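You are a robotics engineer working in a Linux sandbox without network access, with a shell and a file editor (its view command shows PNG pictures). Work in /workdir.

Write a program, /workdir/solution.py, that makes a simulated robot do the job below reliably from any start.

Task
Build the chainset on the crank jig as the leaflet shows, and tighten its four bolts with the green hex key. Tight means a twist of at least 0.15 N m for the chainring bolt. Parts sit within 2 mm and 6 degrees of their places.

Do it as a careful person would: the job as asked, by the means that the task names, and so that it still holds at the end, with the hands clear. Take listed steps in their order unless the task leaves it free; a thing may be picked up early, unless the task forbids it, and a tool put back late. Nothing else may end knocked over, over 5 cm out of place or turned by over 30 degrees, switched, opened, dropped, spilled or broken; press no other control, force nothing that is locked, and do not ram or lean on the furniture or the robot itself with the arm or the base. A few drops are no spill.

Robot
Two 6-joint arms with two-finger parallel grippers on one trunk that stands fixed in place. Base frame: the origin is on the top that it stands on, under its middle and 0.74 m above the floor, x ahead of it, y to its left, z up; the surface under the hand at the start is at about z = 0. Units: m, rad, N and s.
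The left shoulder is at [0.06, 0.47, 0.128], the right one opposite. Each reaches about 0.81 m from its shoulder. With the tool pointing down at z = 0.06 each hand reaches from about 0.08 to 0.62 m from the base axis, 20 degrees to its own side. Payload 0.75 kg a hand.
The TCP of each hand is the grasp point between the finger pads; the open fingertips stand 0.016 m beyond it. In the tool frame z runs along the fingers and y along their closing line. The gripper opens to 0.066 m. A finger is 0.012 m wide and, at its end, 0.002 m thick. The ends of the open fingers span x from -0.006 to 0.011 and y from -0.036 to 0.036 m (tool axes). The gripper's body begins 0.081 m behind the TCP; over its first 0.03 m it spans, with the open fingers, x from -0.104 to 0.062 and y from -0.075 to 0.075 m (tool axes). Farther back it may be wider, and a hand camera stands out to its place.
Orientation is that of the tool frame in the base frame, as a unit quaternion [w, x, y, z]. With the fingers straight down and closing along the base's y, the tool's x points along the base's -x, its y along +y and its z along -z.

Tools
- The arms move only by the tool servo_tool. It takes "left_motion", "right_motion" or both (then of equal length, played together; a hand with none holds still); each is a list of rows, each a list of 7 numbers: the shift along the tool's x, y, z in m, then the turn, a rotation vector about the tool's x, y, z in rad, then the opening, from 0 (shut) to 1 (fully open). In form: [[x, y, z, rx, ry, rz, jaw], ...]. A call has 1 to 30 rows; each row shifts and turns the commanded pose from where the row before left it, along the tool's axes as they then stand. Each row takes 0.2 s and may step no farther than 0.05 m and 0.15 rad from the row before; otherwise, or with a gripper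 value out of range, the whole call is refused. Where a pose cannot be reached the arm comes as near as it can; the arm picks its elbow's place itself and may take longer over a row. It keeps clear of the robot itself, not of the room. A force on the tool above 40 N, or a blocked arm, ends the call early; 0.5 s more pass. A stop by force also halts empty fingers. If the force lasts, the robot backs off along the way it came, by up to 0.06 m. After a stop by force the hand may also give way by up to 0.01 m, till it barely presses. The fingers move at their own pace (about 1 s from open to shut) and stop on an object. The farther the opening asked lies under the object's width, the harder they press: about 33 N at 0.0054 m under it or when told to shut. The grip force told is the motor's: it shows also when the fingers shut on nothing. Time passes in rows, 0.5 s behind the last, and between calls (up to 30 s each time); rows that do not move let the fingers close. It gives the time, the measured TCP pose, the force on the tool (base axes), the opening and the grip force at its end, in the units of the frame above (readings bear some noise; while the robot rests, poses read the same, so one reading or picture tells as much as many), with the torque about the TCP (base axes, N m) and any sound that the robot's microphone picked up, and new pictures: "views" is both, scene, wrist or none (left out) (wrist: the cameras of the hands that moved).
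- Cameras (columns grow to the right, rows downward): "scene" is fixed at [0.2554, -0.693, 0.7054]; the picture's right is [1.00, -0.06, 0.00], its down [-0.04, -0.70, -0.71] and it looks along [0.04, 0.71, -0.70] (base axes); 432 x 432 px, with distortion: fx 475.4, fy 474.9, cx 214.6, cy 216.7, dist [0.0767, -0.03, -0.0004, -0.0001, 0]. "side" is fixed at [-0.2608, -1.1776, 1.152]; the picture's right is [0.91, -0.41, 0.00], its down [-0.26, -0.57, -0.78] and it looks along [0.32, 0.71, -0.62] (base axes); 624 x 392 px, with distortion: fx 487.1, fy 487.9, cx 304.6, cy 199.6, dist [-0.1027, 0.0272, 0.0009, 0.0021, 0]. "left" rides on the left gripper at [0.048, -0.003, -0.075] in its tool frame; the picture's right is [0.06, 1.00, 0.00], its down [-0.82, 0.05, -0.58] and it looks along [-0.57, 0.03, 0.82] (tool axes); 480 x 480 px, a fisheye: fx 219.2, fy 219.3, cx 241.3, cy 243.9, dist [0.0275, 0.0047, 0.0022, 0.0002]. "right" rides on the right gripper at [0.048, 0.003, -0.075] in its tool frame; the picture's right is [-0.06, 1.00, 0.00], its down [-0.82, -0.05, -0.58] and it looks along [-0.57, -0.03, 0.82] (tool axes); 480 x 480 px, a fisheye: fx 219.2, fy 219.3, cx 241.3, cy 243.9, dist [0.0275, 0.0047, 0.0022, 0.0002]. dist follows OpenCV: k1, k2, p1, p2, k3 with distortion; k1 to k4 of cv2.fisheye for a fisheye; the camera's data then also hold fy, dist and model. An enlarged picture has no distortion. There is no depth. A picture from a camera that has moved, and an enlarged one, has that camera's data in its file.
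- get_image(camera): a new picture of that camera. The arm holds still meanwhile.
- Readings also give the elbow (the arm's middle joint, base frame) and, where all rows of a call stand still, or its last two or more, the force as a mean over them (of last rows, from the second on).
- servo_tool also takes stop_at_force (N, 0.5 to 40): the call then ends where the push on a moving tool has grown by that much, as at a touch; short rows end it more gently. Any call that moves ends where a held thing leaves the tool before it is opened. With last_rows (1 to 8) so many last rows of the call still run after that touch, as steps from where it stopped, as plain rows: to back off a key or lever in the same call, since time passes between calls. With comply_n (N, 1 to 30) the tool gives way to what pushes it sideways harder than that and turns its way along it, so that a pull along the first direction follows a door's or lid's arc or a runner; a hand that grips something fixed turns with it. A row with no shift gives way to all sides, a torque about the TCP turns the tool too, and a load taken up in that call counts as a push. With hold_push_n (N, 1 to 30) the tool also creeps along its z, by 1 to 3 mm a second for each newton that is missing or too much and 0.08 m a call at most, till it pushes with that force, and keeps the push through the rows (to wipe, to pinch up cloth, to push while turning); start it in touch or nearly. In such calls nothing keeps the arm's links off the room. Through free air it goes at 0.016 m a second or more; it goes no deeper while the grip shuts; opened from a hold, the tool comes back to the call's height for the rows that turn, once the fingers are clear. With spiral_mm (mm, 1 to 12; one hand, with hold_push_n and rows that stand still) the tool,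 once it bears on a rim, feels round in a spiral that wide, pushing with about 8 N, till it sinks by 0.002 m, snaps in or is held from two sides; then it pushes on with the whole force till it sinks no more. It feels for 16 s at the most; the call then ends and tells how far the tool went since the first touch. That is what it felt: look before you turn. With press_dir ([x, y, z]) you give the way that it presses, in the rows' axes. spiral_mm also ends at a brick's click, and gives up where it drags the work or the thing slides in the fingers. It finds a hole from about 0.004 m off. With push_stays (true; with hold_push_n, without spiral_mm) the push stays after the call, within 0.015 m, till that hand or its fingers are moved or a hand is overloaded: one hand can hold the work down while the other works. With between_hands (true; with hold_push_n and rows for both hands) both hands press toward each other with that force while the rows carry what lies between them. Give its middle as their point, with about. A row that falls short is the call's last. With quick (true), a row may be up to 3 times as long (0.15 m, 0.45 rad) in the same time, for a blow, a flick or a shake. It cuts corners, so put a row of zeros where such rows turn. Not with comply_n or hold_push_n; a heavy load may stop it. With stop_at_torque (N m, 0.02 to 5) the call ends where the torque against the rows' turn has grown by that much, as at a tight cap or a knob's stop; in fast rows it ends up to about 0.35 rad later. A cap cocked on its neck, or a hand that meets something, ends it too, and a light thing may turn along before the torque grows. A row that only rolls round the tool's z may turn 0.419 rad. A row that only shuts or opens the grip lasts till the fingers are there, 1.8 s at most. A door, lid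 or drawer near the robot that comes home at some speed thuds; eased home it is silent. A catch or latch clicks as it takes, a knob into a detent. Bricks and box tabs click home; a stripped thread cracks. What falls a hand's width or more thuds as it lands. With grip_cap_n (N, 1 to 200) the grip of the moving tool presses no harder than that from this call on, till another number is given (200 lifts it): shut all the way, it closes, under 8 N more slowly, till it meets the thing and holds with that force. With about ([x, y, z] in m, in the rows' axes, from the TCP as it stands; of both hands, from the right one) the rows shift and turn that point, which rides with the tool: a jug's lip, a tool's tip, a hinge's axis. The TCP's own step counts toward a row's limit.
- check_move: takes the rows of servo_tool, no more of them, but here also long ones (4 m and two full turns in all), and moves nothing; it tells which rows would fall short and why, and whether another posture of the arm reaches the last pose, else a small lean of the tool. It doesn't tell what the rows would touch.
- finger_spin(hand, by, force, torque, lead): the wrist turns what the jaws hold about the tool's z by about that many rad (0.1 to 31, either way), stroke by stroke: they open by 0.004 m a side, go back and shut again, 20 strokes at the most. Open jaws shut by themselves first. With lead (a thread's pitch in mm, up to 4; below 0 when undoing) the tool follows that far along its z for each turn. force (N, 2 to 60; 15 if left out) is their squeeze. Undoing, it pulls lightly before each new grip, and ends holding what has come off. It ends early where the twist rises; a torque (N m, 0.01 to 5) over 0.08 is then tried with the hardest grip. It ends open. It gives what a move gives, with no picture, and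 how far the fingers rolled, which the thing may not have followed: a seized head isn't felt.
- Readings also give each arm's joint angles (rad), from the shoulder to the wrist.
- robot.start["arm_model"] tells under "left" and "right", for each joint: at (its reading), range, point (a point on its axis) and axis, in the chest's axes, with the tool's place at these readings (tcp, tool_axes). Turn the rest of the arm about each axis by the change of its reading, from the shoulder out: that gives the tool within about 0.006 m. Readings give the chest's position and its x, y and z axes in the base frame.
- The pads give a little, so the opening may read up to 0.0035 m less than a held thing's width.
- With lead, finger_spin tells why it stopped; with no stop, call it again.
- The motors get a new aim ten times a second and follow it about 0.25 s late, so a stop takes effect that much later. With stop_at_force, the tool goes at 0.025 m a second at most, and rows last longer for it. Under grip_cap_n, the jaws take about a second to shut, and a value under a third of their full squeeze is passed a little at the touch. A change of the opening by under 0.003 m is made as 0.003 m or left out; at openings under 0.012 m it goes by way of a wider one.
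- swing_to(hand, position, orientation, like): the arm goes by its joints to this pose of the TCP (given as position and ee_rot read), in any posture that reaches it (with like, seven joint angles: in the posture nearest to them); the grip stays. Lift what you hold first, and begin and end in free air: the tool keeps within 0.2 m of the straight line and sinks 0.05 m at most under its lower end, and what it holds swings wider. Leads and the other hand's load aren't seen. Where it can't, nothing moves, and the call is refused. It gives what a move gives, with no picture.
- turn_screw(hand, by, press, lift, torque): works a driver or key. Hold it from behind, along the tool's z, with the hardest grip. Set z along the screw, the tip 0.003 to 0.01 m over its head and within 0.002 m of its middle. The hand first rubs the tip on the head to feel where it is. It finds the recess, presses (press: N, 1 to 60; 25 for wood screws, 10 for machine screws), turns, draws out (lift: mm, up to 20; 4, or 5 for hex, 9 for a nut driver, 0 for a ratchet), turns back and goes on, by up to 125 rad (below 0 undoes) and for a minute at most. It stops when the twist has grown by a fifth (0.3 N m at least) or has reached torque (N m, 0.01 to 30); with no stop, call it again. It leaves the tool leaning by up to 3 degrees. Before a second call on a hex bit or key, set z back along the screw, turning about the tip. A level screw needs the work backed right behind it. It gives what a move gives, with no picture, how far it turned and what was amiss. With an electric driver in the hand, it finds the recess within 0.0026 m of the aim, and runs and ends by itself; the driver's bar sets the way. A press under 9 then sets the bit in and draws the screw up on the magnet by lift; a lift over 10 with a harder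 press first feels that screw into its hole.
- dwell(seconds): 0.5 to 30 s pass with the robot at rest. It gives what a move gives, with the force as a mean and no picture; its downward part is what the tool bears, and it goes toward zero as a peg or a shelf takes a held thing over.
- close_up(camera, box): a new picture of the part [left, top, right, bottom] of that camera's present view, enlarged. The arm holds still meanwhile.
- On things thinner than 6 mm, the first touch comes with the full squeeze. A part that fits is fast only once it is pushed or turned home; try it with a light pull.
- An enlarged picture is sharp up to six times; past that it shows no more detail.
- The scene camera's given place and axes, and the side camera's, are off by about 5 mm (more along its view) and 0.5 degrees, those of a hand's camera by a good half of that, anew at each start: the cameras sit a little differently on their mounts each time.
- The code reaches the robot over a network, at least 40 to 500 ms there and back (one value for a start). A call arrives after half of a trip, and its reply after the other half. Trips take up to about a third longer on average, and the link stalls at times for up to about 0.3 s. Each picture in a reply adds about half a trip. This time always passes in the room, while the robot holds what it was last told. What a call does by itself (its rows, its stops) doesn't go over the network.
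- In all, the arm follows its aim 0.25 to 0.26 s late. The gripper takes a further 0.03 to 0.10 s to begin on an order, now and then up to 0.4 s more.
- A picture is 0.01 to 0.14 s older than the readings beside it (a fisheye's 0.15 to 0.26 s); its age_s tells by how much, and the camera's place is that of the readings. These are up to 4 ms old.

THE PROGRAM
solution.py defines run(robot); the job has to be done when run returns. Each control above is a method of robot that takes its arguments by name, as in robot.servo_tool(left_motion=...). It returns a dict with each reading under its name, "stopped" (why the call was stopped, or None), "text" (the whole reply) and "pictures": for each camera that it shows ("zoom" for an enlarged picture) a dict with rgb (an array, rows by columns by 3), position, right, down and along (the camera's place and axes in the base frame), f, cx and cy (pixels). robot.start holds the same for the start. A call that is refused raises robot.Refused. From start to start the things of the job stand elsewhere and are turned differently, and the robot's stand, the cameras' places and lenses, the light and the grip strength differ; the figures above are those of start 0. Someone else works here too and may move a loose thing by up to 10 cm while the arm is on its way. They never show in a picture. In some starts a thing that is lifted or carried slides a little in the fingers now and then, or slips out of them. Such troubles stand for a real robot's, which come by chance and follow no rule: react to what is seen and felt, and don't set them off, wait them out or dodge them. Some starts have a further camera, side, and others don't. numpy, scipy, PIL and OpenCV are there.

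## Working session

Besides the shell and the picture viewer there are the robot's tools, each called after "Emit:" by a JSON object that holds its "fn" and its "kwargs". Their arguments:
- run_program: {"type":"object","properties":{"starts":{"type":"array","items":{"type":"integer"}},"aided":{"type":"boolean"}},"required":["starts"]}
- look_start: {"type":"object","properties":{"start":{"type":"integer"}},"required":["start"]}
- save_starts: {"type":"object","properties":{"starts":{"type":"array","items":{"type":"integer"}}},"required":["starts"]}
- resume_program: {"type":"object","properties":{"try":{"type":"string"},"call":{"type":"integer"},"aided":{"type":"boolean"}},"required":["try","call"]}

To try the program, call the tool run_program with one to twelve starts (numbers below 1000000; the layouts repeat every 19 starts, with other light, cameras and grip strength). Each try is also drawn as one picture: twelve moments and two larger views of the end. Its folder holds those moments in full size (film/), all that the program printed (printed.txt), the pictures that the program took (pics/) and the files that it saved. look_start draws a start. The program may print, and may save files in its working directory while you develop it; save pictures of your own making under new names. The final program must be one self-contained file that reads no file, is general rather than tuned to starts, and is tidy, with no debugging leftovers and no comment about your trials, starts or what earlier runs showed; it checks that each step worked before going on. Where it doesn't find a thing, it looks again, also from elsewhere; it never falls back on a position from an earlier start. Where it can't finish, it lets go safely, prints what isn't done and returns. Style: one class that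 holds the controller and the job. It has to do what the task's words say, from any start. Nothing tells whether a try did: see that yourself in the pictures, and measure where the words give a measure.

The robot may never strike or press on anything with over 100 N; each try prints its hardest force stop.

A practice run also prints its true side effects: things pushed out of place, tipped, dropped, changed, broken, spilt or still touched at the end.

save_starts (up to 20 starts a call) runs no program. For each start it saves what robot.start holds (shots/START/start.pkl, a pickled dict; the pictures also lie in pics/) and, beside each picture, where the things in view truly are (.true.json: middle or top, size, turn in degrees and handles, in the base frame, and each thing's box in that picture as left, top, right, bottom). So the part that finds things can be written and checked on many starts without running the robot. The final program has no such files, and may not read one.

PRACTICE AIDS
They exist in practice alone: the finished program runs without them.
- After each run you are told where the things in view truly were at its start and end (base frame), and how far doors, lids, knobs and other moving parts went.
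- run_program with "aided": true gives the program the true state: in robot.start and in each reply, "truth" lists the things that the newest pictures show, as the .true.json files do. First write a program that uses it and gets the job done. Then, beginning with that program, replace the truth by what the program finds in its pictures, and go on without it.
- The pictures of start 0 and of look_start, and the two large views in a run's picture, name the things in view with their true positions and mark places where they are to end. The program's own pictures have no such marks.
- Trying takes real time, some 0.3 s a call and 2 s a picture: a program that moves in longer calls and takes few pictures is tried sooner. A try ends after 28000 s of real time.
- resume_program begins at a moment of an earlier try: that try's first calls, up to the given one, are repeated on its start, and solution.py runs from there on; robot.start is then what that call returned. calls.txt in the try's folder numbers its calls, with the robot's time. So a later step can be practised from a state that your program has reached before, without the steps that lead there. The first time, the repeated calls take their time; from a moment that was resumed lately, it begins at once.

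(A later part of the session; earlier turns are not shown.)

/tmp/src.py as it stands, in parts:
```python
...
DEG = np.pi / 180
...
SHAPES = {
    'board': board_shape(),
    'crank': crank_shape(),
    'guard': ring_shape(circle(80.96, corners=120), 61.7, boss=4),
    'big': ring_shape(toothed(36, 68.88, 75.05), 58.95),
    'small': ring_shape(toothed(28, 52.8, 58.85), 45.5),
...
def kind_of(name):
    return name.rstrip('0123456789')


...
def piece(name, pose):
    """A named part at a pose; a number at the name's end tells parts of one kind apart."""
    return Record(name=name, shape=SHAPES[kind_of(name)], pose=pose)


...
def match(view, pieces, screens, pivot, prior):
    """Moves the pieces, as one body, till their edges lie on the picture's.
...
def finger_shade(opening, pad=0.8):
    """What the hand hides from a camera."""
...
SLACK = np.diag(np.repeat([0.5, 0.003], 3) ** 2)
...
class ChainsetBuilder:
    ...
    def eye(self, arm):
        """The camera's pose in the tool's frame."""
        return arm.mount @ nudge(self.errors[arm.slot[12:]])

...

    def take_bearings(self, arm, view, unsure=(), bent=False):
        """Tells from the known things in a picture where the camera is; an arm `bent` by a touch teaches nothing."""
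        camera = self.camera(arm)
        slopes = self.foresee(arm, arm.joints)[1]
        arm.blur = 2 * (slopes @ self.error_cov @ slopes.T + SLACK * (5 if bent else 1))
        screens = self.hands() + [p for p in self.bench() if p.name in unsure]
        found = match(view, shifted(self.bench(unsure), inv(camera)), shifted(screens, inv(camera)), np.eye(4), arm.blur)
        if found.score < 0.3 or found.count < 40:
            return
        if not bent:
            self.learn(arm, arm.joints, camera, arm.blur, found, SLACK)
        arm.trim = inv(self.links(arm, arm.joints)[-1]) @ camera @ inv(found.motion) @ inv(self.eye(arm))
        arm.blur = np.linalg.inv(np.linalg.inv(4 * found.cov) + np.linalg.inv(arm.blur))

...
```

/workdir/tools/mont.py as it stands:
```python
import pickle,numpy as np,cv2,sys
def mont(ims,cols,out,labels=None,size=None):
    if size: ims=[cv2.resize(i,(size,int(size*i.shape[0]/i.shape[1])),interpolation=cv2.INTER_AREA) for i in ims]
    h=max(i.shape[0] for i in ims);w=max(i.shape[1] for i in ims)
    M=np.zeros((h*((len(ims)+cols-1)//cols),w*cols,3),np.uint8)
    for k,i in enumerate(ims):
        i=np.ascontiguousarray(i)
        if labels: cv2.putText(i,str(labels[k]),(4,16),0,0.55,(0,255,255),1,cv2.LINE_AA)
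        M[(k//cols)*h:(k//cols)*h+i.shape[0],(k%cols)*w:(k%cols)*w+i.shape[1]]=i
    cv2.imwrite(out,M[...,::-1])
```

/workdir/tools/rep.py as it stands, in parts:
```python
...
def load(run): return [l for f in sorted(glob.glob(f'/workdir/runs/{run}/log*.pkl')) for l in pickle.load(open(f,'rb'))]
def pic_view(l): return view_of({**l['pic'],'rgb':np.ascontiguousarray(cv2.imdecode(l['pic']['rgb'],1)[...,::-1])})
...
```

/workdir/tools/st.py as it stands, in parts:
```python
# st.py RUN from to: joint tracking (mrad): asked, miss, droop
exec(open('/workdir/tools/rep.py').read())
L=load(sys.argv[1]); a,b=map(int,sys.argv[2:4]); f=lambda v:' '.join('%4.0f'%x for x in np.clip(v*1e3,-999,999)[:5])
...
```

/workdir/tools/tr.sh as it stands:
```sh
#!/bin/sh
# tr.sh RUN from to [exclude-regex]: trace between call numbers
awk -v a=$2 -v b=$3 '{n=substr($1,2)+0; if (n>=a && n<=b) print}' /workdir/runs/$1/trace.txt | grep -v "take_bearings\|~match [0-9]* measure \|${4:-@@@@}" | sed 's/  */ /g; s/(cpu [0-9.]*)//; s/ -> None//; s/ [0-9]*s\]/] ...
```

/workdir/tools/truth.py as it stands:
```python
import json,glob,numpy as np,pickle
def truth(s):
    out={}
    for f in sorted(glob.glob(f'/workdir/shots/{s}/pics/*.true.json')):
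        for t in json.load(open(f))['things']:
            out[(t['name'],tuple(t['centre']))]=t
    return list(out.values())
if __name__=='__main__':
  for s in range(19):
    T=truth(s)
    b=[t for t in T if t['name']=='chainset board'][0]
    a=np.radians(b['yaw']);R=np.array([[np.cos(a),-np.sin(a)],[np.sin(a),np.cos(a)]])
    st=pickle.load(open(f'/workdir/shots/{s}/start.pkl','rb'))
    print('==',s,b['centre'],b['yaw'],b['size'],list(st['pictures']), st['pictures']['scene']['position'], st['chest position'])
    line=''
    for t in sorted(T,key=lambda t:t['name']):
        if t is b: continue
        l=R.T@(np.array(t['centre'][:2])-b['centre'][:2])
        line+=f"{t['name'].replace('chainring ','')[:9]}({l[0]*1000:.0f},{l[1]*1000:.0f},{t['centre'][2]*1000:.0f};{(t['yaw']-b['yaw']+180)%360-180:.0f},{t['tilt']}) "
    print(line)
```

```bash
cd /workdir; export OMP_NUM_THREADS=1; cat tools/sim.py; cat > /tmp/b1.py <<'EOF'
exec(open('/workdir/tools/rep.py').read())
import sys
allsc=[]
for run in sys.argv[1:]:
    L=load(run)
    pics={l['n']:l for l in L if 'pic' in l and 'state' in l}
    for m in L:
        if m['kind']=='match' and m['by'].startswith('take_bearings') and m['n'] in pics:
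            allsc.append(m['m']['score'])
            if m['m']['score']<0.42 and m['m']['count']>=40:
                l=pics[m['n']]; v=pic_view(l)
                def ps(x): return [piece(n,p) if n in ('board','key') or kind_of(n) in SHAPES else Record(name=n,shape=finger_shade(o).shape,pose=p) for n,p,o in x]
                P,S=ps(m['pieces']),ps(m['screens'])
                out=[]
                for w in (30,100):
                    f=match(v,P,S,np.eye(4),m['prior']+w*SLACK)
                    out.append('%.2f %s'%(f.score,np.round(f.step*np.repeat([1,1/DEG],3),1)))
                print(run,m['n'],m['by'].split('<')[1],'%.2f n%d'%(m['m']['score'],m['m']['count']),np.round(m['m']['step']*np.repeat([1,1/DEG],3),1),'|',*out)
print(np.percentile(allsc,[1,5,10,25,50,75,95]),len(allsc))
EOF
timeout 550 python3 /tmp/b1.py 031_start55 029_start27 2>&1 | cut -c1-200 | tail -70
```

```text
# offline controller for planning checks
import sys,pickle,time,glob
sys.path.insert(0,'/workdir/tools')
from truth import truth
open('/tmp/src.py','w').write(_s:=''.join(open(f).read() for f in sorted(glob.glob('/workdir/src/[a-y]_*.py')))); exec(compile(_s,'/tmp/src.py','exec'))
np.set_printoptions(precision=2,suppress=True,linewidth=200)
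def offline(s):
    c=ChainsetBuilder(Record(start=pickle.load(open(f'/workdir/shots/{s}/start.pkl','rb'))))
    b=[t for t in truth(s) if t['name']=='chainset board'][0]; c.base=inv(at(b['centre'][0]*1e3,b['centre'][1]*1e3,0,b['yaw']*DEG))
    c.tb=np.array([apply(c.base,np.array(t['centre'])*1e3) for t in truth(s) if 'bolt' in t['name']])
    return c
def stacked(c):
    c.places['crank']=JIG_HUB
    for n in RIMS: c.places[n]=JIG_HUB@at(z=STACK[n])
    for k in range(4): c.places[f'spacer{k}']=JIG_HUB@at(*POSTS[k],STACK['spacer'])
031_start55 1542 check_load 0.11 n1249 [ 1.9  1.4 -1.  -0.1  0.8 -0.1] | 0.50 [ 7.6 -0.8 -5.2 -0.9  0.1 -0.7] 0.50 [ 7.6 -0.8 -5.2 -0.9  0.1 -0.7]
031_start55 1579 look_at 0.11 n1324 [ 2.7  1.5 -0.3 -0.4  0.7 -0. ] | 0.52 [ 8.5  0.2 -4.  -1.   0.1 -0.8] 0.52 [ 8.5  0.2 -4.  -1.   0.  -0.8]
031_start55 1582 check_load 0.09 n1098 [-0.8 -0.6  0.8 -0.2  0.   0.1] | 0.51 [ 8.4  0.  -4.1 -0.9  0.  -0.7] 0.51 [ 8.4  0.  -4.1 -0.9  0.  -0.7]
031_start55 1585 check_load 0.12 n1062 [ 0.   3.4  0.4 -0.2  0.4 -0.4] | 0.50 [ 8.5  0.1 -4.1 -0.9  0.  -0.7] 0.50 [ 8.5  0.1 -4.1 -0.9 -0.  -0.7]
031_start55 1588 check_load 0.08 n1224 [-0.6 -1.3  1.2 -0.6  0.6 -0.2] | 0.49 [ 8.4  0.1 -4.2 -1.   0.  -0.7] 0.49 [ 8.4  0.1 -4.2 -1.   0.  -0.7]
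031_start55 1591 check_load 0.12 n1215 [ 4.   0.9 -1.4 -0.3  0.4  0.1] | 0.49 [ 8.5  0.1 -3.8 -1.   0.1 -0.7] 0.49 [ 8.5  0.1 -3.8 -1.   0.1 -0.7]
031_start55 1631 look_at 0.10 n1398 [ 2.5  1.4 -0.6 -0.3  0.8  0.1] | 0.50 [ 8.7  0.1 -4.3 -0.9  0.  -0.6] 0.50 [ 8.7  0.1 -4.3 -0.9  0.  -0.6]
031_start55 1634 check_load 0.17 n937 [ 0.4  4.  -0.5 -0.2  0.4 -0.4] | 0.53 [ 8.5 -0.3 -4.4 -0.9  0.  -0.5] 0.53 [ 8.5 -0.3 -4.3 -0.9  0.  -0.5]
031_start55 1637 check_load 0.10 n1109 [-0.7  0.8  1.2 -0.3  0.6 -0.1] | 0.49 [ 8.7 -0.2 -4.5 -0.9  0.  -0.6] 0.49 [ 8.7 -0.1 -4.5 -0.9  0.  -0.6]
031_start55 1640 check_load 0.11 n1056 [ 0.8  3.8 -1.  -0.1  0.1 -0.2] | 0.49 [ 8.8 -0.3 -4.4 -0.9  0.  -0.6] 0.49 [ 8.8 -0.3 -4.4 -0.9  0.  -0.6]
031_start55 1643 check_load 0.11 n1209 [ 1.4  1.3 -0.6 -0.4  0.9  0. ] | 0.50 [ 8.7 -0.1 -4.2 -0.9  0.1 -0.7] 0.50 [ 8.7 -0.1 -4.2 -0.9  0.1 -0.7]
031_start55 1680 look_at 0.11 n1272 [ 2.3  1.6 -0.9 -0.4  0.7  0. ] | 0.52 [ 8.8  0.3 -4.2 -0.9 -0.  -0.7] 0.52 [ 8.8  0.3 -4.2 -0.9 -0.  -0.7]
031_start55 1683 check_load 0.13 n945 [ 0.1  4.  -0.1 -0.2  0.4 -0.5] | 0.51 [ 8.7  0.  -4.3 -0.9 -0.  -0.6] 0.51 [ 8.7  0.  -4.3 -0.9 -0.  -0.6]
031_start55 1686 check_load 0.11 n1002 [-0.2  3.5  0.2 -0.1  0.3 -0.2] | 0.50 [ 8.7  0.  -4.2 -0.9 -0.  -0.6] 0.50 [ 8.7  0.  -4.2 -0.9 -0.1 -0.6]
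031_start55 1689 check_load 0.12 n1115 [ 1.9  0.5 -2.  -0.7  0.7 -0. ] | 0.48 [ 8.7 -0.1 -4.2 -1.  -0.  -0.7] 0.48 [ 8.7 -0.1 -4.2 -1.  -0.  -0.7]
031_start55 1692 check_load 0.11 n1204 [ 1.7  1.7 -1.  -0.4  0.8 -0.1] | 0.49 [ 8.7  0.1 -4.1 -0.9  0.  -0.7] 0.49 [ 8.7  0.1 -4.1 -0.9  0.  -0.7]
031_start55 1730 look_at 0.11 n1337 [ 2.6  1.6 -0.4 -0.4  0.7  0.1] | 0.51 [ 8.7  0.1 -3.9 -1.   0.  -0.7] 0.51 [ 8.7  0.1 -3.9 -1.  -0.  -0.7]
031_start55 1733 check_load 0.13 n889 [-0.2  3.4  0.3 -0.3  0.5 -0.4] | 0.51 [ 8.8 -0.1 -4.3 -0.9  0.  -0.6] 0.51 [ 8.8 -0.1 -4.3 -0.9  0.  -0.6]
031_start55 1736 check_load 0.10 n1073 [ 0.8  0.4 -0.  -0.6  0.9  0. ] | 0.50 [ 8.8 -0.1 -4.3 -1.   0.  -0.6] 0.50 [ 8.8 -0.1 -4.3 -1.   0.  -0.6]
031_start55 1739 check_load 0.12 n1109 [ 1.9  0.6 -1.8 -0.6  0.7  0.1] | 0.48 [ 8.7 -0.1 -4.3 -1.   0.1 -0.7] 0.48 [ 8.7 -0.1 -4.3 -1.   0.1 -0.7]
031_start55 1742 check_load 0.11 n1220 [ 1.1  1.6 -0.7 -0.4  1.  -0.1] | 0.49 [ 8.7  0.  -4.1 -1.   0.1 -0.7] 0.49 [ 8.7  0.  -4.1 -1.   0.1 -0.7]
031_start55 1756 look_at 0.12 n1350 [ 2.2  1.8 -1.  -0.1  0.7 -0.1] | 0.52 [ 7.  -0.5 -4.8 -0.8  0.1 -0.6] 0.52 [ 7.  -0.5 -4.9 -0.8  0.1 -0.6]
031_start55 1759 check_load 0.21 n1066 [ 4.   1.3 -3.4 -0.5  0.4 -0.4] | 0.52 [ 7.  -0.8 -5.  -0.8  0.  -0.5] 0.52 [ 7.  -0.8 -5.  -0.8  0.  -0.6]
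031_start55 1762 check_load 0.19 n1026 [ 3.4  0.8 -4.1 -0.5  0.3 -0.2] | 0.50 [ 6.9 -0.8 -5.  -0.8  0.  -0.6] 0.50 [ 6.9 -0.8 -5.  -0.8  0.  -0.6]
031_start55 1765 check_load 0.16 n1167 [ 2.5  0.8 -3.6 -0.5  0.5 -0.2] | 0.49 [ 7.1 -0.8 -5.  -0.8  0.  -0.6] 0.49 [ 7.1 -0.8 -5.  -0.8  0.  -0.6]
031_start55 1768 check_load 0.12 n1273 [ 1.7  1.6 -0.7 -0.   0.7 -0.1] | 0.49 [ 7.  -0.5 -4.8 -0.8  0.1 -0.6] 0.49 [ 7.  -0.5 -4.8 -0.8  0.1 -0.6]
031_start55 1813 look_at 0.11 n1362 [ 1.9  1.4 -0.3 -0.4  0.7  0.1] | 0.52 [ 7.9  0.2 -3.6 -0.9  0.1 -0.7] 0.52 [ 7.9  0.2 -3.6 -0.9  0.1 -0.7]
031_start55 1816 check_load 0.17 n853 [ 3.7  0.6 -1.5 -0.6  0.5 -0.2] | 0.50 [ 7.9  0.  -3.7 -0.9  0.  -0.6] 0.50 [ 7.9  0.  -3.7 -0.9  0.  -0.6]
031_start55 1819 check_load 0.15 n1013 [ 3.  -0.4 -1.8 -0.8  0.6 -0.1] | 0.51 [ 7.8  0.1 -3.7 -0.9  0.1 -0.6] 0.51 [ 7.8  0.1 -3.7 -0.9  0.1 -0.6]
031_start55 1822 check_load 0.14 n1160 [ 2.4 -1.2 -2.  -0.9  0.6  0. ] | 0.49 [ 7.8  0.2 -3.8 -0.9  0.1 -0.6] 0.49 [ 7.8  0.2 -3.9 -0.9  0.1 -0.6]
031_start55 1825 check_load 0.11 n1220 [ 2.4  0.2 -1.3 -0.3  0.6  0.1] | 0.50 [ 7.9  0.1 -3.5 -0.9  0.1 -0.6] 0.50 [ 7.9  0.1 -3.5 -0.9  0.1 -0.6]
031_start55 1839 look_at 0.17 n1400 [ 3.4  1.4 -1.8 -0.2  0.4 -0.1] | 0.51 [ 6.8 -0.4 -4.3 -0.8 -0.  -0.5] 0.51 [ 6.8 -0.4 -4.3 -0.8 -0.  -0.5]
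031_start55 1842 check_load 0.22 n1120 [ 4.   1.3 -3.1 -0.5  0.2 -0.2] | 0.52 [ 6.8 -0.7 -4.6 -0.8 -0.1 -0.4] 0.52 [ 6.8 -0.7 -4.6 -0.8 -0.1 -0.4]
031_start55 1845 check_load 0.19 n978 [ 2.8  1.1 -3.6 -0.6  0.3 -0.1] | 0.50 [ 6.9 -0.8 -4.5 -0.8 -0.1 -0.4] 0.50 [ 6.9 -0.8 -4.5 -0.8 -0.1 -0.4]
031_start55 1848 check_load 0.19 n1149 [ 3.5  0.9 -3.5 -0.5  0.2 -0.1] | 0.49 [ 6.8 -0.7 -4.7 -0.8 -0.1 -0.4] 0.49 [ 6.8 -0.7 -4.7 -0.8 -0.1 -0.4]
031_start55 1851 check_load 0.14 n1204 [ 3.7  1.  -1.7 -0.1  0.2  0.1] | 0.52 [ 6.8 -0.7 -4.5 -0.8 -0.  -0.5] 0.52 [ 6.8 -0.7 -4.5 -0.8 -0.  -0.5]
031_start55 1889 look_at 0.05 n1433 [ 0.1  0.2 -0.7  0.1  0.2 -0.2] | 0.50 [12.4  4.7 -6.5 -0.8 -0.  -0.8] 0.50 [12.4  4.7 -6.5 -0.8 -0.  -0.8]
031_start55 1892 check_load 0.10 n1041 [-0.8  0.8  1.1 -0.3  0.1 -0.5] | 0.53 [12.3  4.4 -6.4 -0.8 -0.  -0.7] 0.53 [12.3  4.4 -6.4 -0.8 -0.1 -0.7]
031_start55 1895 check_load 0.10 n1094 [ 0.  -1.4  1.  -0.5  0.4 -0. ] | 0.52 [12.3  4.3 -6.3 -0.8 -0.  -0.7] 0.52 [12.4  4.3 -6.3 -0.8 -0.  -0.7]
031_start55 1898 check_load 0.09 n1189 [-0.8  0.5  1.6 -0.3  0.2 -0.4] | 0.51 [12.3  4.3 -6.4 -0.8 -0.  -0.7] 0.51 [12.3  4.3 -6.4 -0.8 -0.1 -0.7]
031_start55 1901 check_load 0.05 n1219 [ 0.1 -0.1 -0.1  0.1 -0.1  0.3] | 0.48 [12.2  4.5 -6.4 -0.8 -0.  -0.7] 0.48 [12.3  4.5 -6.4 -0.8 -0.  -0.7]
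031_start55 1905 check_load 0.29 n91 [ 0.2  0.  -0.4  0.1  0.  -0.2] | 0.30 [ 1.5  0.5 -2.4  0.2 -0.3 -0.4] 0.32 [ 3.3  0.2 -2.8  0.1 -0.8 -0.2]
029_start27 13 get_ready 0.40 n3655 [-1.5 -3.5 -2.3 -0.5  0.7  0. ] | 0.40 [-1.6 -3.5 -2.3 -0.5  0.7  0. ] 0.40 [-1.6 -3.6 -2.3 -0.5  0.7  0. ]
029_start27 21 search 0.35 n5926 [-0.1 -0.4  0.5 -0.  -0.   0. ] | 0.35 [-0.  -0.7  0.6 -0.  -0.1  0. ] 0.35 [ 0.  -0.8  0.6 -0.1 -0.1  0. ]
029_start27 33 search 0.41 n2859 [-0.2 -1.4 -0.8 -0.1 -0.2 -0. ] | 0.41 [-0.2 -1.7 -1.2 -0.2 -0.3 -0. ] 0.41 [-0.3 -1.8 -1.3 -0.3 -0.3 -0. ]
029_start27 44 search 0.36 n3624 [-0.1  0.6  0.4  0.1 -0.   0.1] | 0.36 [-0.   1.   0.4  0.1 -0.1  0.1] 0.36 [-0.   1.2  0.4  0.2 -0.1  0. ]
029_start27 54 look_at 0.39 n1407 [-0.1 -0.8  1.2  0.2  0.   0.2] | 0.39 [ 0.  -0.8  1.4  0.2 -0.1  0.3] 0.39 [ 0.1 -0.8  1.5  0.2 -0.1  0.2]
029_start27 80 look_at 0.36 n2192 [-0.6  0.3  0.4  0.3  0.1  0. ] | 0.35 [-0.7  0.5  0.4  0.3  0.2  0.1] 0.35 [-0.7  0.5  0.4  0.3  0.2  0.1]
029_start27 140 look_at 0.27 n287 [ 1.5 -0.4  2.4  0.3  0.6 -0.1] | 0.75 [-1.2 -3.1 -0.7 -0.5  1.2  2.1] 0.75 [-1.8 -2.9 -0.7 -0.4  1.5  2.2]
029_start27 142 look_at 0.29 n303 [ 2.2 -0.1  1.1  0.2  0.6  0.2] | 0.76 [ 1.4 -2.7  0.2 -0.5  0.1  2.2] 0.76 [ 1.2 -2.7  0.2 -0.5  0.1  2.2]
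029_start27 148 check_load 0.21 n265 [ 1.4 -0.6  2.   0.2  0.5 -0.1] | 0.79 [ 1.7 -2.1  0.3  0.3  0.6  0.2] 0.79 [ 1.6 -2.2  0.3  0.2  0.6  0.2]
029_start27 165 look_at 0.25 n304 [ 1.5 -1.   0.4  0.4  0.5  0.2] | 0.75 [ 1.2 -1.1 -0.4  0.9  0.5  1.5] 0.74 [ 0.9 -1.1 -0.6  0.9  0.6  1.6]
029_start27 167 look_at 0.21 n314 [ 1.1 -0.5 -2.   0.5  0.7 -0. ] | 0.81 [ 4.4 -3.4 -0.5  0.3 -0.3 -0.3] 0.81 [ 4.5 -3.4 -0.5  0.3 -0.3 -0.3]
029_start27 174 check_load 0.23 n247 [ 1.5 -1.5  0.2  0.3  0.3  0.3] | 0.78 [ 3.9 -3.  -1.   0.5  0.1 -0.3] 0.78 [ 4.2 -3.1 -1.   0.4 -0.  -0.3]
029_start27 218 look_at 0.37 n92 [ 3.4 -1.3  0.2  0.3  0.7 -0.4] | 0.38 [ 6.1 -2.   0.4 -0.  -0.5 -0.2] 0.38 [ 6.2 -3.9  2.9 -0.8 -0.4 -0.6]
029_start27 228 check_load 0.26 n257 [-0.6  2.  -2.5  0.1 -0.7 -0.4] | 0.61 [ 1.5  1.2 -0.5 -0.1 -2.3 -0.5] 0.62 [ 1.4  1.2 -0.5 -0.1 -2.3 -0.5]
029_start27 230 check_load 0.27 n250 [-0.9  1.   2.  -0.2 -0.7  0. ] | 0.58 [ 1.1  1.1 -0.9 -0.1 -2.1 -0.5] 0.57 [ 1.4  1.1 -0.8 -0.1 -2.3 -0.5]
029_start27 236 check_load 0.27 n263 [-1.1  0.1  6.3 -0.1 -0.4 -0.2] | 0.35 [ 2.4 -3.4  3.4 -1.5 -2.7 -1.9] 0.37 [ 1.7 -2.8 12.1 -0.6 -2.5  0.3]
029_start27 298 check_load 0.25 n374 [-0.3  2.   3.1 -0.1  0.9  0.1] | 0.49 [-3.5  3.2  1.  -0.2  0.8 -0.2] 0.49 [-3.6  3.2  1.  -0.2  0.8 -0.2]
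029_start27 307 check_load 0.41 n476 [-0.2 -0.3  0.7 -0.3 -0.3  0.2] | 0.40 [-0.2 -0.3  0.7 -0.3 -0.3  0.2] 0.40 [-0.2 -0.3  0.7 -0.3 -0.3  0.2]
029_start27 680 check_load 0.35 n3529 [-0.5  0.1 -0.6  0.  -0.1  0. ] | 0.35 [-0.6  0.1 -0.6  0.  -0.1  0. ] 0.35 [-0.7  0.1 -0.6  0.  -0.1  0. ]
029_start27 985 check_load 0.42 n984 [ 0.3  1.3  0.6  0.3  0.  -0.2] | 0.42 [ 1.1  2.6  1.7  0.6  0.  -0.5] 0.42 [ 1.1  2.6  1.7  0.6  0.  -0.5]
029_start27 1033 check_load 0.35 n3332 [-0.9 -0.4 -1.3 -0.2 -0.1  0. ] | 0.35 [-0.9 -0.5 -1.5 -0.2 -0.   0. ] 0.35 [-0.9 -0.6 -1.5 -0.2  0.   0. ]
029_start27 1035 check_load 0.36 n3040 [-0.1 -0.  -0.4 -0.1  0.3 -0.1] | 0.36 [ 0.1 -0.3 -1.  -0.1  0.5 -0.2] 0.36 [ 0.2 -0.3 -1.  -0.1  0.5 -0.2]
029_start27 1043 check_load 0.35 n3009 [ 0.5 -0.2 -0.7 -0.1  0.2 -0.2] | 0.35 [ 0.6 -0.3 -0.9 -0.1  0.2 -0.2] 0.35 [ 0.6 -0.3 -0.9 -0.1  0.2 -0.2]
029_start27 1045 check_load 0.36 n2895 [ 0.  -0.1  0.  -0.  -0.1  0. ] | 0.36 [ 0.1 -0.1  0.  -0.  -0.   0. ] 0.36 [ 0.  -0.1  0.  -0.  -0.   0. ]
029_start27 1048 check_load 0.36 n3228 [ 0.3 -0.1  0.2 -0.1 -0.3 -0. ] | 0.35 [ 0.4 -0.1  0.3 -0.1 -0.3 -0. ] 0.35 [ 0.4 -0.   0.4 -0.  -0.3 -0. ]
029_start27 1050 check_load 0.36 n2849 [ 0.1  0.  -0.   0.   0.1  0. ] | 0.36 [ 0.2 -0.  -0.3  0.   0.2 -0. ] 0.36 [ 0.2 -0.  -0.2  0.   0.1 -0. ]
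029_start27 1053 check_load 0.40 n2429 [-0.   0.2 -0.  -0.  -0.1  0.1] | 0.39 [-0.   0.2 -0.  -0.  -0.1  0.1] 0.39 [-0.   0.2 -0.  -0.  -0.1  0.1]
[0.   0.08 0.11 0.36 0.52 0.6  0.72] 820
```

```bash
cd /workdir; export OMP_NUM_THREADS=1; cat tools/board.py; python3 tools/board.py 031_start55 | tail -12; python3 tools/board.py 029_start27 | tail; tools/tr.sh 031_start55 1235 1268 | head -60
```

```text
exec(open('/workdir/tools/rep.py').read())
L=load(sys.argv[1]); last=None
for l in L:
    if l['kind']=='close_up':
        for t in l['r'].get('truth') or []:
            if t['name']==(sys.argv[2] if len(sys.argv)>2 else 'crank jig'):
                s=(round(t['centre'][0]*1e3),round(t['centre'][1]*1e3),t['yaw'])
                if last is None or np.abs(np.subtract(s,last)*(1,1,1.5)).max()>1.4: print(l['n'],s,l['by'][6:50],end=' | '); last=s
print()
4 (282, -24, -96.0) get_ready<build<body<run<<module> | 255 (284, -24, -96.0) look_at<check_place<pinch<take<advance | 268 (287, -21, -96.0) look_at<check_place<pinch<take<advance | 
4 (255, -23, -91.0) get_ready<build<body<run<<module> | 121 (252, -24, -91.0) check_load<take<advance<persist<persist | 831 (252, -24, -92.0) bolt_height<draw_key<tighten<persist<persist | 
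[1235] twist 0.30 torque 0.03 roll -0.82 <-9.3 -49.3 173.6 y-98 t179.3>
[1236] twist 0.30 torque 0.13 roll -0.52 <-10.8 -48.6 173.4 y-116 t179.2>
[1237] twist 0.30 torque 0.17 roll -0.23 <-11.6 -48.4 173.7 y-132 t179.2>
[1238] twist 0.10 torque 0.20 roll -0.13 <-11.7 -48.6 174.0 y-138 t179.1>
[1239] twist 0.10 torque 0.29 roll -0.04 <-11.7 -48.4 174.0 y-143 t179.2>
[1240] twist 0.10 torque 0.38 roll 0.06 <-11.5 -48.0 174.0 y-149 t179.2>
[1241] twist 0.10 torque 0.46 roll 0.16 <-11.3 -47.5 173.8 y-154 t179.2>
[1242] twist 0.10 torque 0.52 roll 0.25 <-11.2 -47.2 173.8 y-160 t179.3>
[1243] twist -0.14 torque -0.01 roll 0.15 <-12.0 -47.7 173.9 y-154 t179.2>
[1244] twist -0.04 torque -0.13 roll 0.11 <-12.0 -47.0 173.7 y-152 t179.3>
[1245] twist 0.06 torque 0.00 roll 0.16 <-12.1 -46.9 173.7 y-154 t179.2>
[1246] measure right pic1246 bolt0 <-8.1 -48.1 62.5 y-140 t0.0> (0.50 0.50 3 0.02 0.02 0.01) -> (<-7.8 -47.7 61.8 y-140 t0.7> 0.54) 
[1248] measure right pic1248 bolt0 <-8.1 -48.1 62.5 y-140 t0.0> (0.50 0.50 3 0.02 0.02 0.01) -> (<-8.0 -48.1 61.9 y-140 t0.4> 0.47) 
[1249] =tighten True
[1249] CHECKPOINT 18 tightening bolt2
[1249] >tighten bolt2
[1250] travel left <-64.1 -101.9 204.5 y179 t180.0> 
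[1252] travel right <61.4 -165.1 126.5 y-155 t119.8> 
[1252] stand_by right True [157.56 -43.28 122.68]
[1253] measure right pic1253 bolt2 <-61.9 -101.9 62.9 y140 t0.0> (0.10 0.10 3 0.01 0.01 0.01) -> (<-63.8 -106.1 62.6 y141 t1.5> 0.19) 
[1253] check_height right bolt2 -> (0.73 0.00) 
[1255] ~match 1255 measure_handle key score 0.62 n 60 strain 1.21 [-0.62 -0.14 0.28 -1.24 4.42 0.55]
[1256] ~match 1256 measure_grip key score 0.91 n 147 strain 5.80 [-4.59 8.24 2.25 -0.81 3.05 0.88]
[1256] ~match 1256 measure_grip key score 0.91 n 148 strain 4.72 [-7.47 7.36 2.38 -1.43 5.15 0.47]
[1256] grip right key [ -2.43 7.28 98.74 -126.78 -124.68 6.67]
[1256] check_load left <-61.9 -101.9 80.9 y0 t0.0> -> <-60.1 -95.5 105.4 y90 t4.6> 
[1258] ~match 1258 measure_handle key score 0.40 n 44 strain 4.39 [ 2.92 -2.79 -0.22 -5.6 -4.4 0.73]
[1259] ~match 1259 measure_grip key score 0.87 n 147 strain 3.06 [-0.93 -3.13 4.08 1.79 -5.11 -3.6 ]
[1259] ~match 1259 measure_grip key score 0.87 n 147 strain 2.56 [-0.78 -3.67 4.09 1.45 -5.2 -3.47]
[1259] grip right key [-10.61 5.04 98.11 130.67 123.11 0.53]
[1259] check_load left <-61.9 -101.9 80.9 y0 t0.0> -> <-58.9 -95.4 103.6 y179 t0.3> 
[1261] ~match 1261 measure_handle key score 0.70 n 66 strain 5.40 [ 9.64 -3.81 -0.58 -0.14 0.95 2.94]
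[1262] ~match 1262 measure_grip key score 0.41 n 143 strain 6.25 [ 4.84 -5.7 -4.58 -0.46 6.59 3.96]
[1262] ~match 1262 measure_grip key score 0.46 n 141 strain 4.17 [ 1.15 -6.11 -6.78 -0.84 12.57 3.59]
[1262] grip right key [ 9.14 1.63 98.47 -121.59 -122.36 13.01]
[1262] check_load left <-61.9 -101.9 80.9 y0 t0.0> -> <-42.6 -101.4 99.0 y-104 t11.1> 
[1264] ~match 1264 measure_handle key score 0.70 n 58 strain 3.06 [ 7.29 0.43 -0.17 0.34 -8.99 -0.57]
[1265] ~match 1265 measure_grip key score 0.40 n 140 strain 1.73 [ 0.82 -1.91 -2.57 0.37 -3.98 -1.65]
[1265] ~match 1265 measure_grip key score 0.75 n 134 strain 4.86 [ 5.39 -7.52 -3.27 1.41 -10.55 3.9 ]
[1265] grip right key [ -1.82 -5.4 94.94 -122.44 -131.56 0.81]
[1265] check_load left <-61.9 -101.9 80.9 y0 t0.0> -> <-71.5 -92.6 89.2 y-108 t0.7> 
[1265] >thread left <-61.9 -101.9 80.9 y-109 t0.6> 1.50 0.60
```

```bash
cd /workdir; tools/tr.sh 031_start55 215 272 '~match\|identify\|measure ' | head -70; echo; tools/tr.sh 029_start27 100 124 '~match\|identify\|measure '
```

```text
[220] settle left True 2 [1.88 2.34 6.95]
[221] sink left 1 [ 0.23 0.4 -0.37] F (-1.80 2.10 2.00)
[222] jaw left 0 -> 11.60 F 33.10
[224] grip left small [ 2.2 51.83 11.49 -21.58 177.7 -0.33]
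[224] check_load left <-225.7 -95.6 49.0 y0 t0.1> -> <-224.3 -95.7 49.3 y-1 t0.6> 
[224] >fit_on left ((<-35.0 -75.0 69.0 y0 t0.0> 0.00))
[224] >approach left ((<-35.0 -75.0 69.0 y0 t0.0> 0.00)) (0 0.70) 16.00
[225] travel left <-20.3 -124.7 96.5 y-166 t179.0> 
[226] grip left small [ 2.19 51.83 11.44 -21.59 177.74 -0.24]
[226] check_load left <-35.0 -75.0 71.0 y0 t0.0> -> <-35.6 -75.5 81.9 y-0 t1.0> 
[226] =approach place(0.01 <-35.0 -75.0 69.0 y0 t0.0> drop 0)
[228] grip left small [ 2.19 51.8 11.42 -21.62 177.72 -0.17]
[228] check_load left <-35.0 -75.0 71.0 y0 t0.0> -> <-33.6 -74.9 77.8 y0 t0.1> 
[228] >thread left <-35.0 -75.0 71.0 y0 t0.0> 0.90 0.01
[232] settle left True 4 [ 0.15 -0.27 3.59]
[233] sink left 1 [-0.33 -0.28 1.37] F (-1.60 2.30 3.10)
[234] grip left small [ 2.11 51.75 11.39 -21.75 177.75 -0.2 ]
[234] check_load left <-35.0 -75.0 71.0 y0 t0.0> True -> <-35.4 -75.4 69.3 y0 t0.4> 
[234] =thread True
[235] >let_go left
[236] jaw left 27.60 -> 27.50 F 0.00
[238] jaw left 46 -> 45.60 F 0.10
[239] check_seat left small <-35.0 -75.0 69.0 y0 t0.0> -> True 
[239] =fit_on True
[239] CHECKPOINT 13 starting bolt0
[239] >start_bolt bolt0
[239] plan bolt0 ((<-8.1 -48.1 69.0 y0 t0.0> 0) ..36) 4 
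[239] plan bolt0 ((<-8.1 -48.1 69.0 y0 t0.0> 0) ..972) -> pick(right bolt0 cost 1.05 w13 gap5.0 tool<235.4 -73.0 36.5 y105 t135.0>) 
[239] >take bolt0 pick(right bolt0 cost 1.05 w13 gap5.0 tool<235.4 -73.0 36.5 y105 t135.0>)
[240] travel left <-381.3 -21.2 219.5 y-84 t179.9> 
[242] travel right <235.4 -73.0 78.5 y105 t135.0> 
[247] settle right True 1 [-2.29 -0.04 6.62]
[248] sink right 1 [-0.11 0.45 0.93] F (-0.60 -1.80 1.70)
[249] jaw right 0 -> 0.00 F 26.10
[249] MISHAP the fingers missed bolt0 in take
[249] >recover
[252] jaw right 13 -> 13.00 F 0.00
[253] >start_bolt bolt0
[253] plan bolt0 ((<-8.1 -48.1 69.0 y0 t0.0> 0) ..36) 4 
[253] plan bolt0 ((<-8.1 -48.1 69.0 y0 t0.0> 0) ..972) -> pick(right bolt0 cost 1.35 w13 gap5.0 tool<238.0 -74.3 31.6 y120 t135.0>) 
[253] >take bolt0 pick(right bolt0 cost 1.35 w13 gap5.0 tool<238.0 -74.3 31.6 y120 t135.0>)
[254] travel right <238.0 -74.3 73.6 y120 t135.0> 
[259] settle right True 1 [-2.44 0.42 7.08]
[261] sink right 2 [-1.1 0.22 0.79] F (-0.50 -0.50 2.20)
[262] jaw right 0 -> 0.00 F 25.20
[262] MISHAP the fingers missed bolt0 in take
[262] >recover
[265] jaw right 13 -> 13.00 F 0.00
[266] >start_bolt bolt0
[266] plan bolt0 ((<-8.1 -48.1 69.0 y0 t0.0> 0) ..36) 4 
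[266] plan bolt0 ((<-8.1 -48.1 69.0 y0 t0.0> 0) ..972) -> pick(right bolt0 cost 1.54 w13 gap5.0 tool<229.8 -75.5 31.7 y75 t135.0>) 
[266] >take bolt0 pick(right bolt0 cost 1.54 w13 gap5.0 tool<229.8 -75.5 31.7 y75 t135.0>)
[267] travel right <229.8 -75.5 73.7 y75 t135.0> 
[272] settle right True 1 [-1.58 -0.17 7.11]

[100] settle left False 5 [-1.25 1.13 4.41]
[102] sink left 2 [-0.86 1.66 2.63] F (-0.80 1.90 3.90)
[103] grip left guard [ 3.26 71.05 11.81 31.33 -177.17 0.57]
[103] check_load left <-35.0 -75.0 71.0 y0 t0.0> True -> <-35.8 -73.4 70.2 y0 t0.1> 
[105] grip left guard [ 3.54 71.07 11.51 -31. 176.98 -0.97]
[105] check_load left <-35.0 -75.0 71.0 y0 t0.0> True -> <-34.6 -74.1 69.4 y0 t0.5> 
[105] =thread True
[106] >let_go left
[107] jaw left 33.50 -> 33.50 F 0.10
[109] jaw left 46 -> 46.50 F 0.10
[110] check_seat left guard <-35.0 -75.0 54.0 y0 t0.0> -> True 
[110] =fit_on True
[110] CHECKPOINT 7 fitting big
[110] plan big ((<-35.0 -75.0 61.0 y0 t0.0> 0.00)) 7 -> pick(right big cost 0.41 w19 gap5.0 tool<193.3 106.7 38.6 y-45 t165.0>) 
[110] >take big pick(right big cost 0.41 w19 gap5.0 tool<193.3 106.7 38.6 y-45 t165.0>)
[111] travel left <-375.2 40.9 220.1 y-89 t180.0> 
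[112] travel right <193.3 106.7 80.6 y-45 t165.0> 
[117] settle right True 1 [-1.39 1.3 10.91]
[118] sink right 1 [-0.53 -0.73 -1.13] F (-1.90 -2.20 0.30)
[119] jaw right 0 -> 19.90 F 29.00
[121] grip right big [ 46.37 0.2 1.03 159.12 -65.21 -19.71]
[121] check_load right <224.9 75.9 49.0 y3 t1.3> -> <223.6 80.3 48.5 y3 t0.7> 
[121] >fit_on right ((<-35.0 -75.0 61.0 y0 t0.0> 0.00))
[121] >approach right ((<-35.0 -75.0 61.0 y0 t0.0> 0.00)) (0 2 4) 24.00
[122] travel right <-66.7 -43.7 97.8 y-44 t165.2> 
[123] grip right big [ 46.3 0.17 1.05 159.17 -65.2 -19.58]
[123] check_load right <-35.0 -75.0 71.0 y0 t0.0> -> <-37.3 -77.9 79.9 y-0 t0.4> 
[123] =approach place(0.72 <-35.0 -75.0 61.0 y0 t0.0> drop 2)
```

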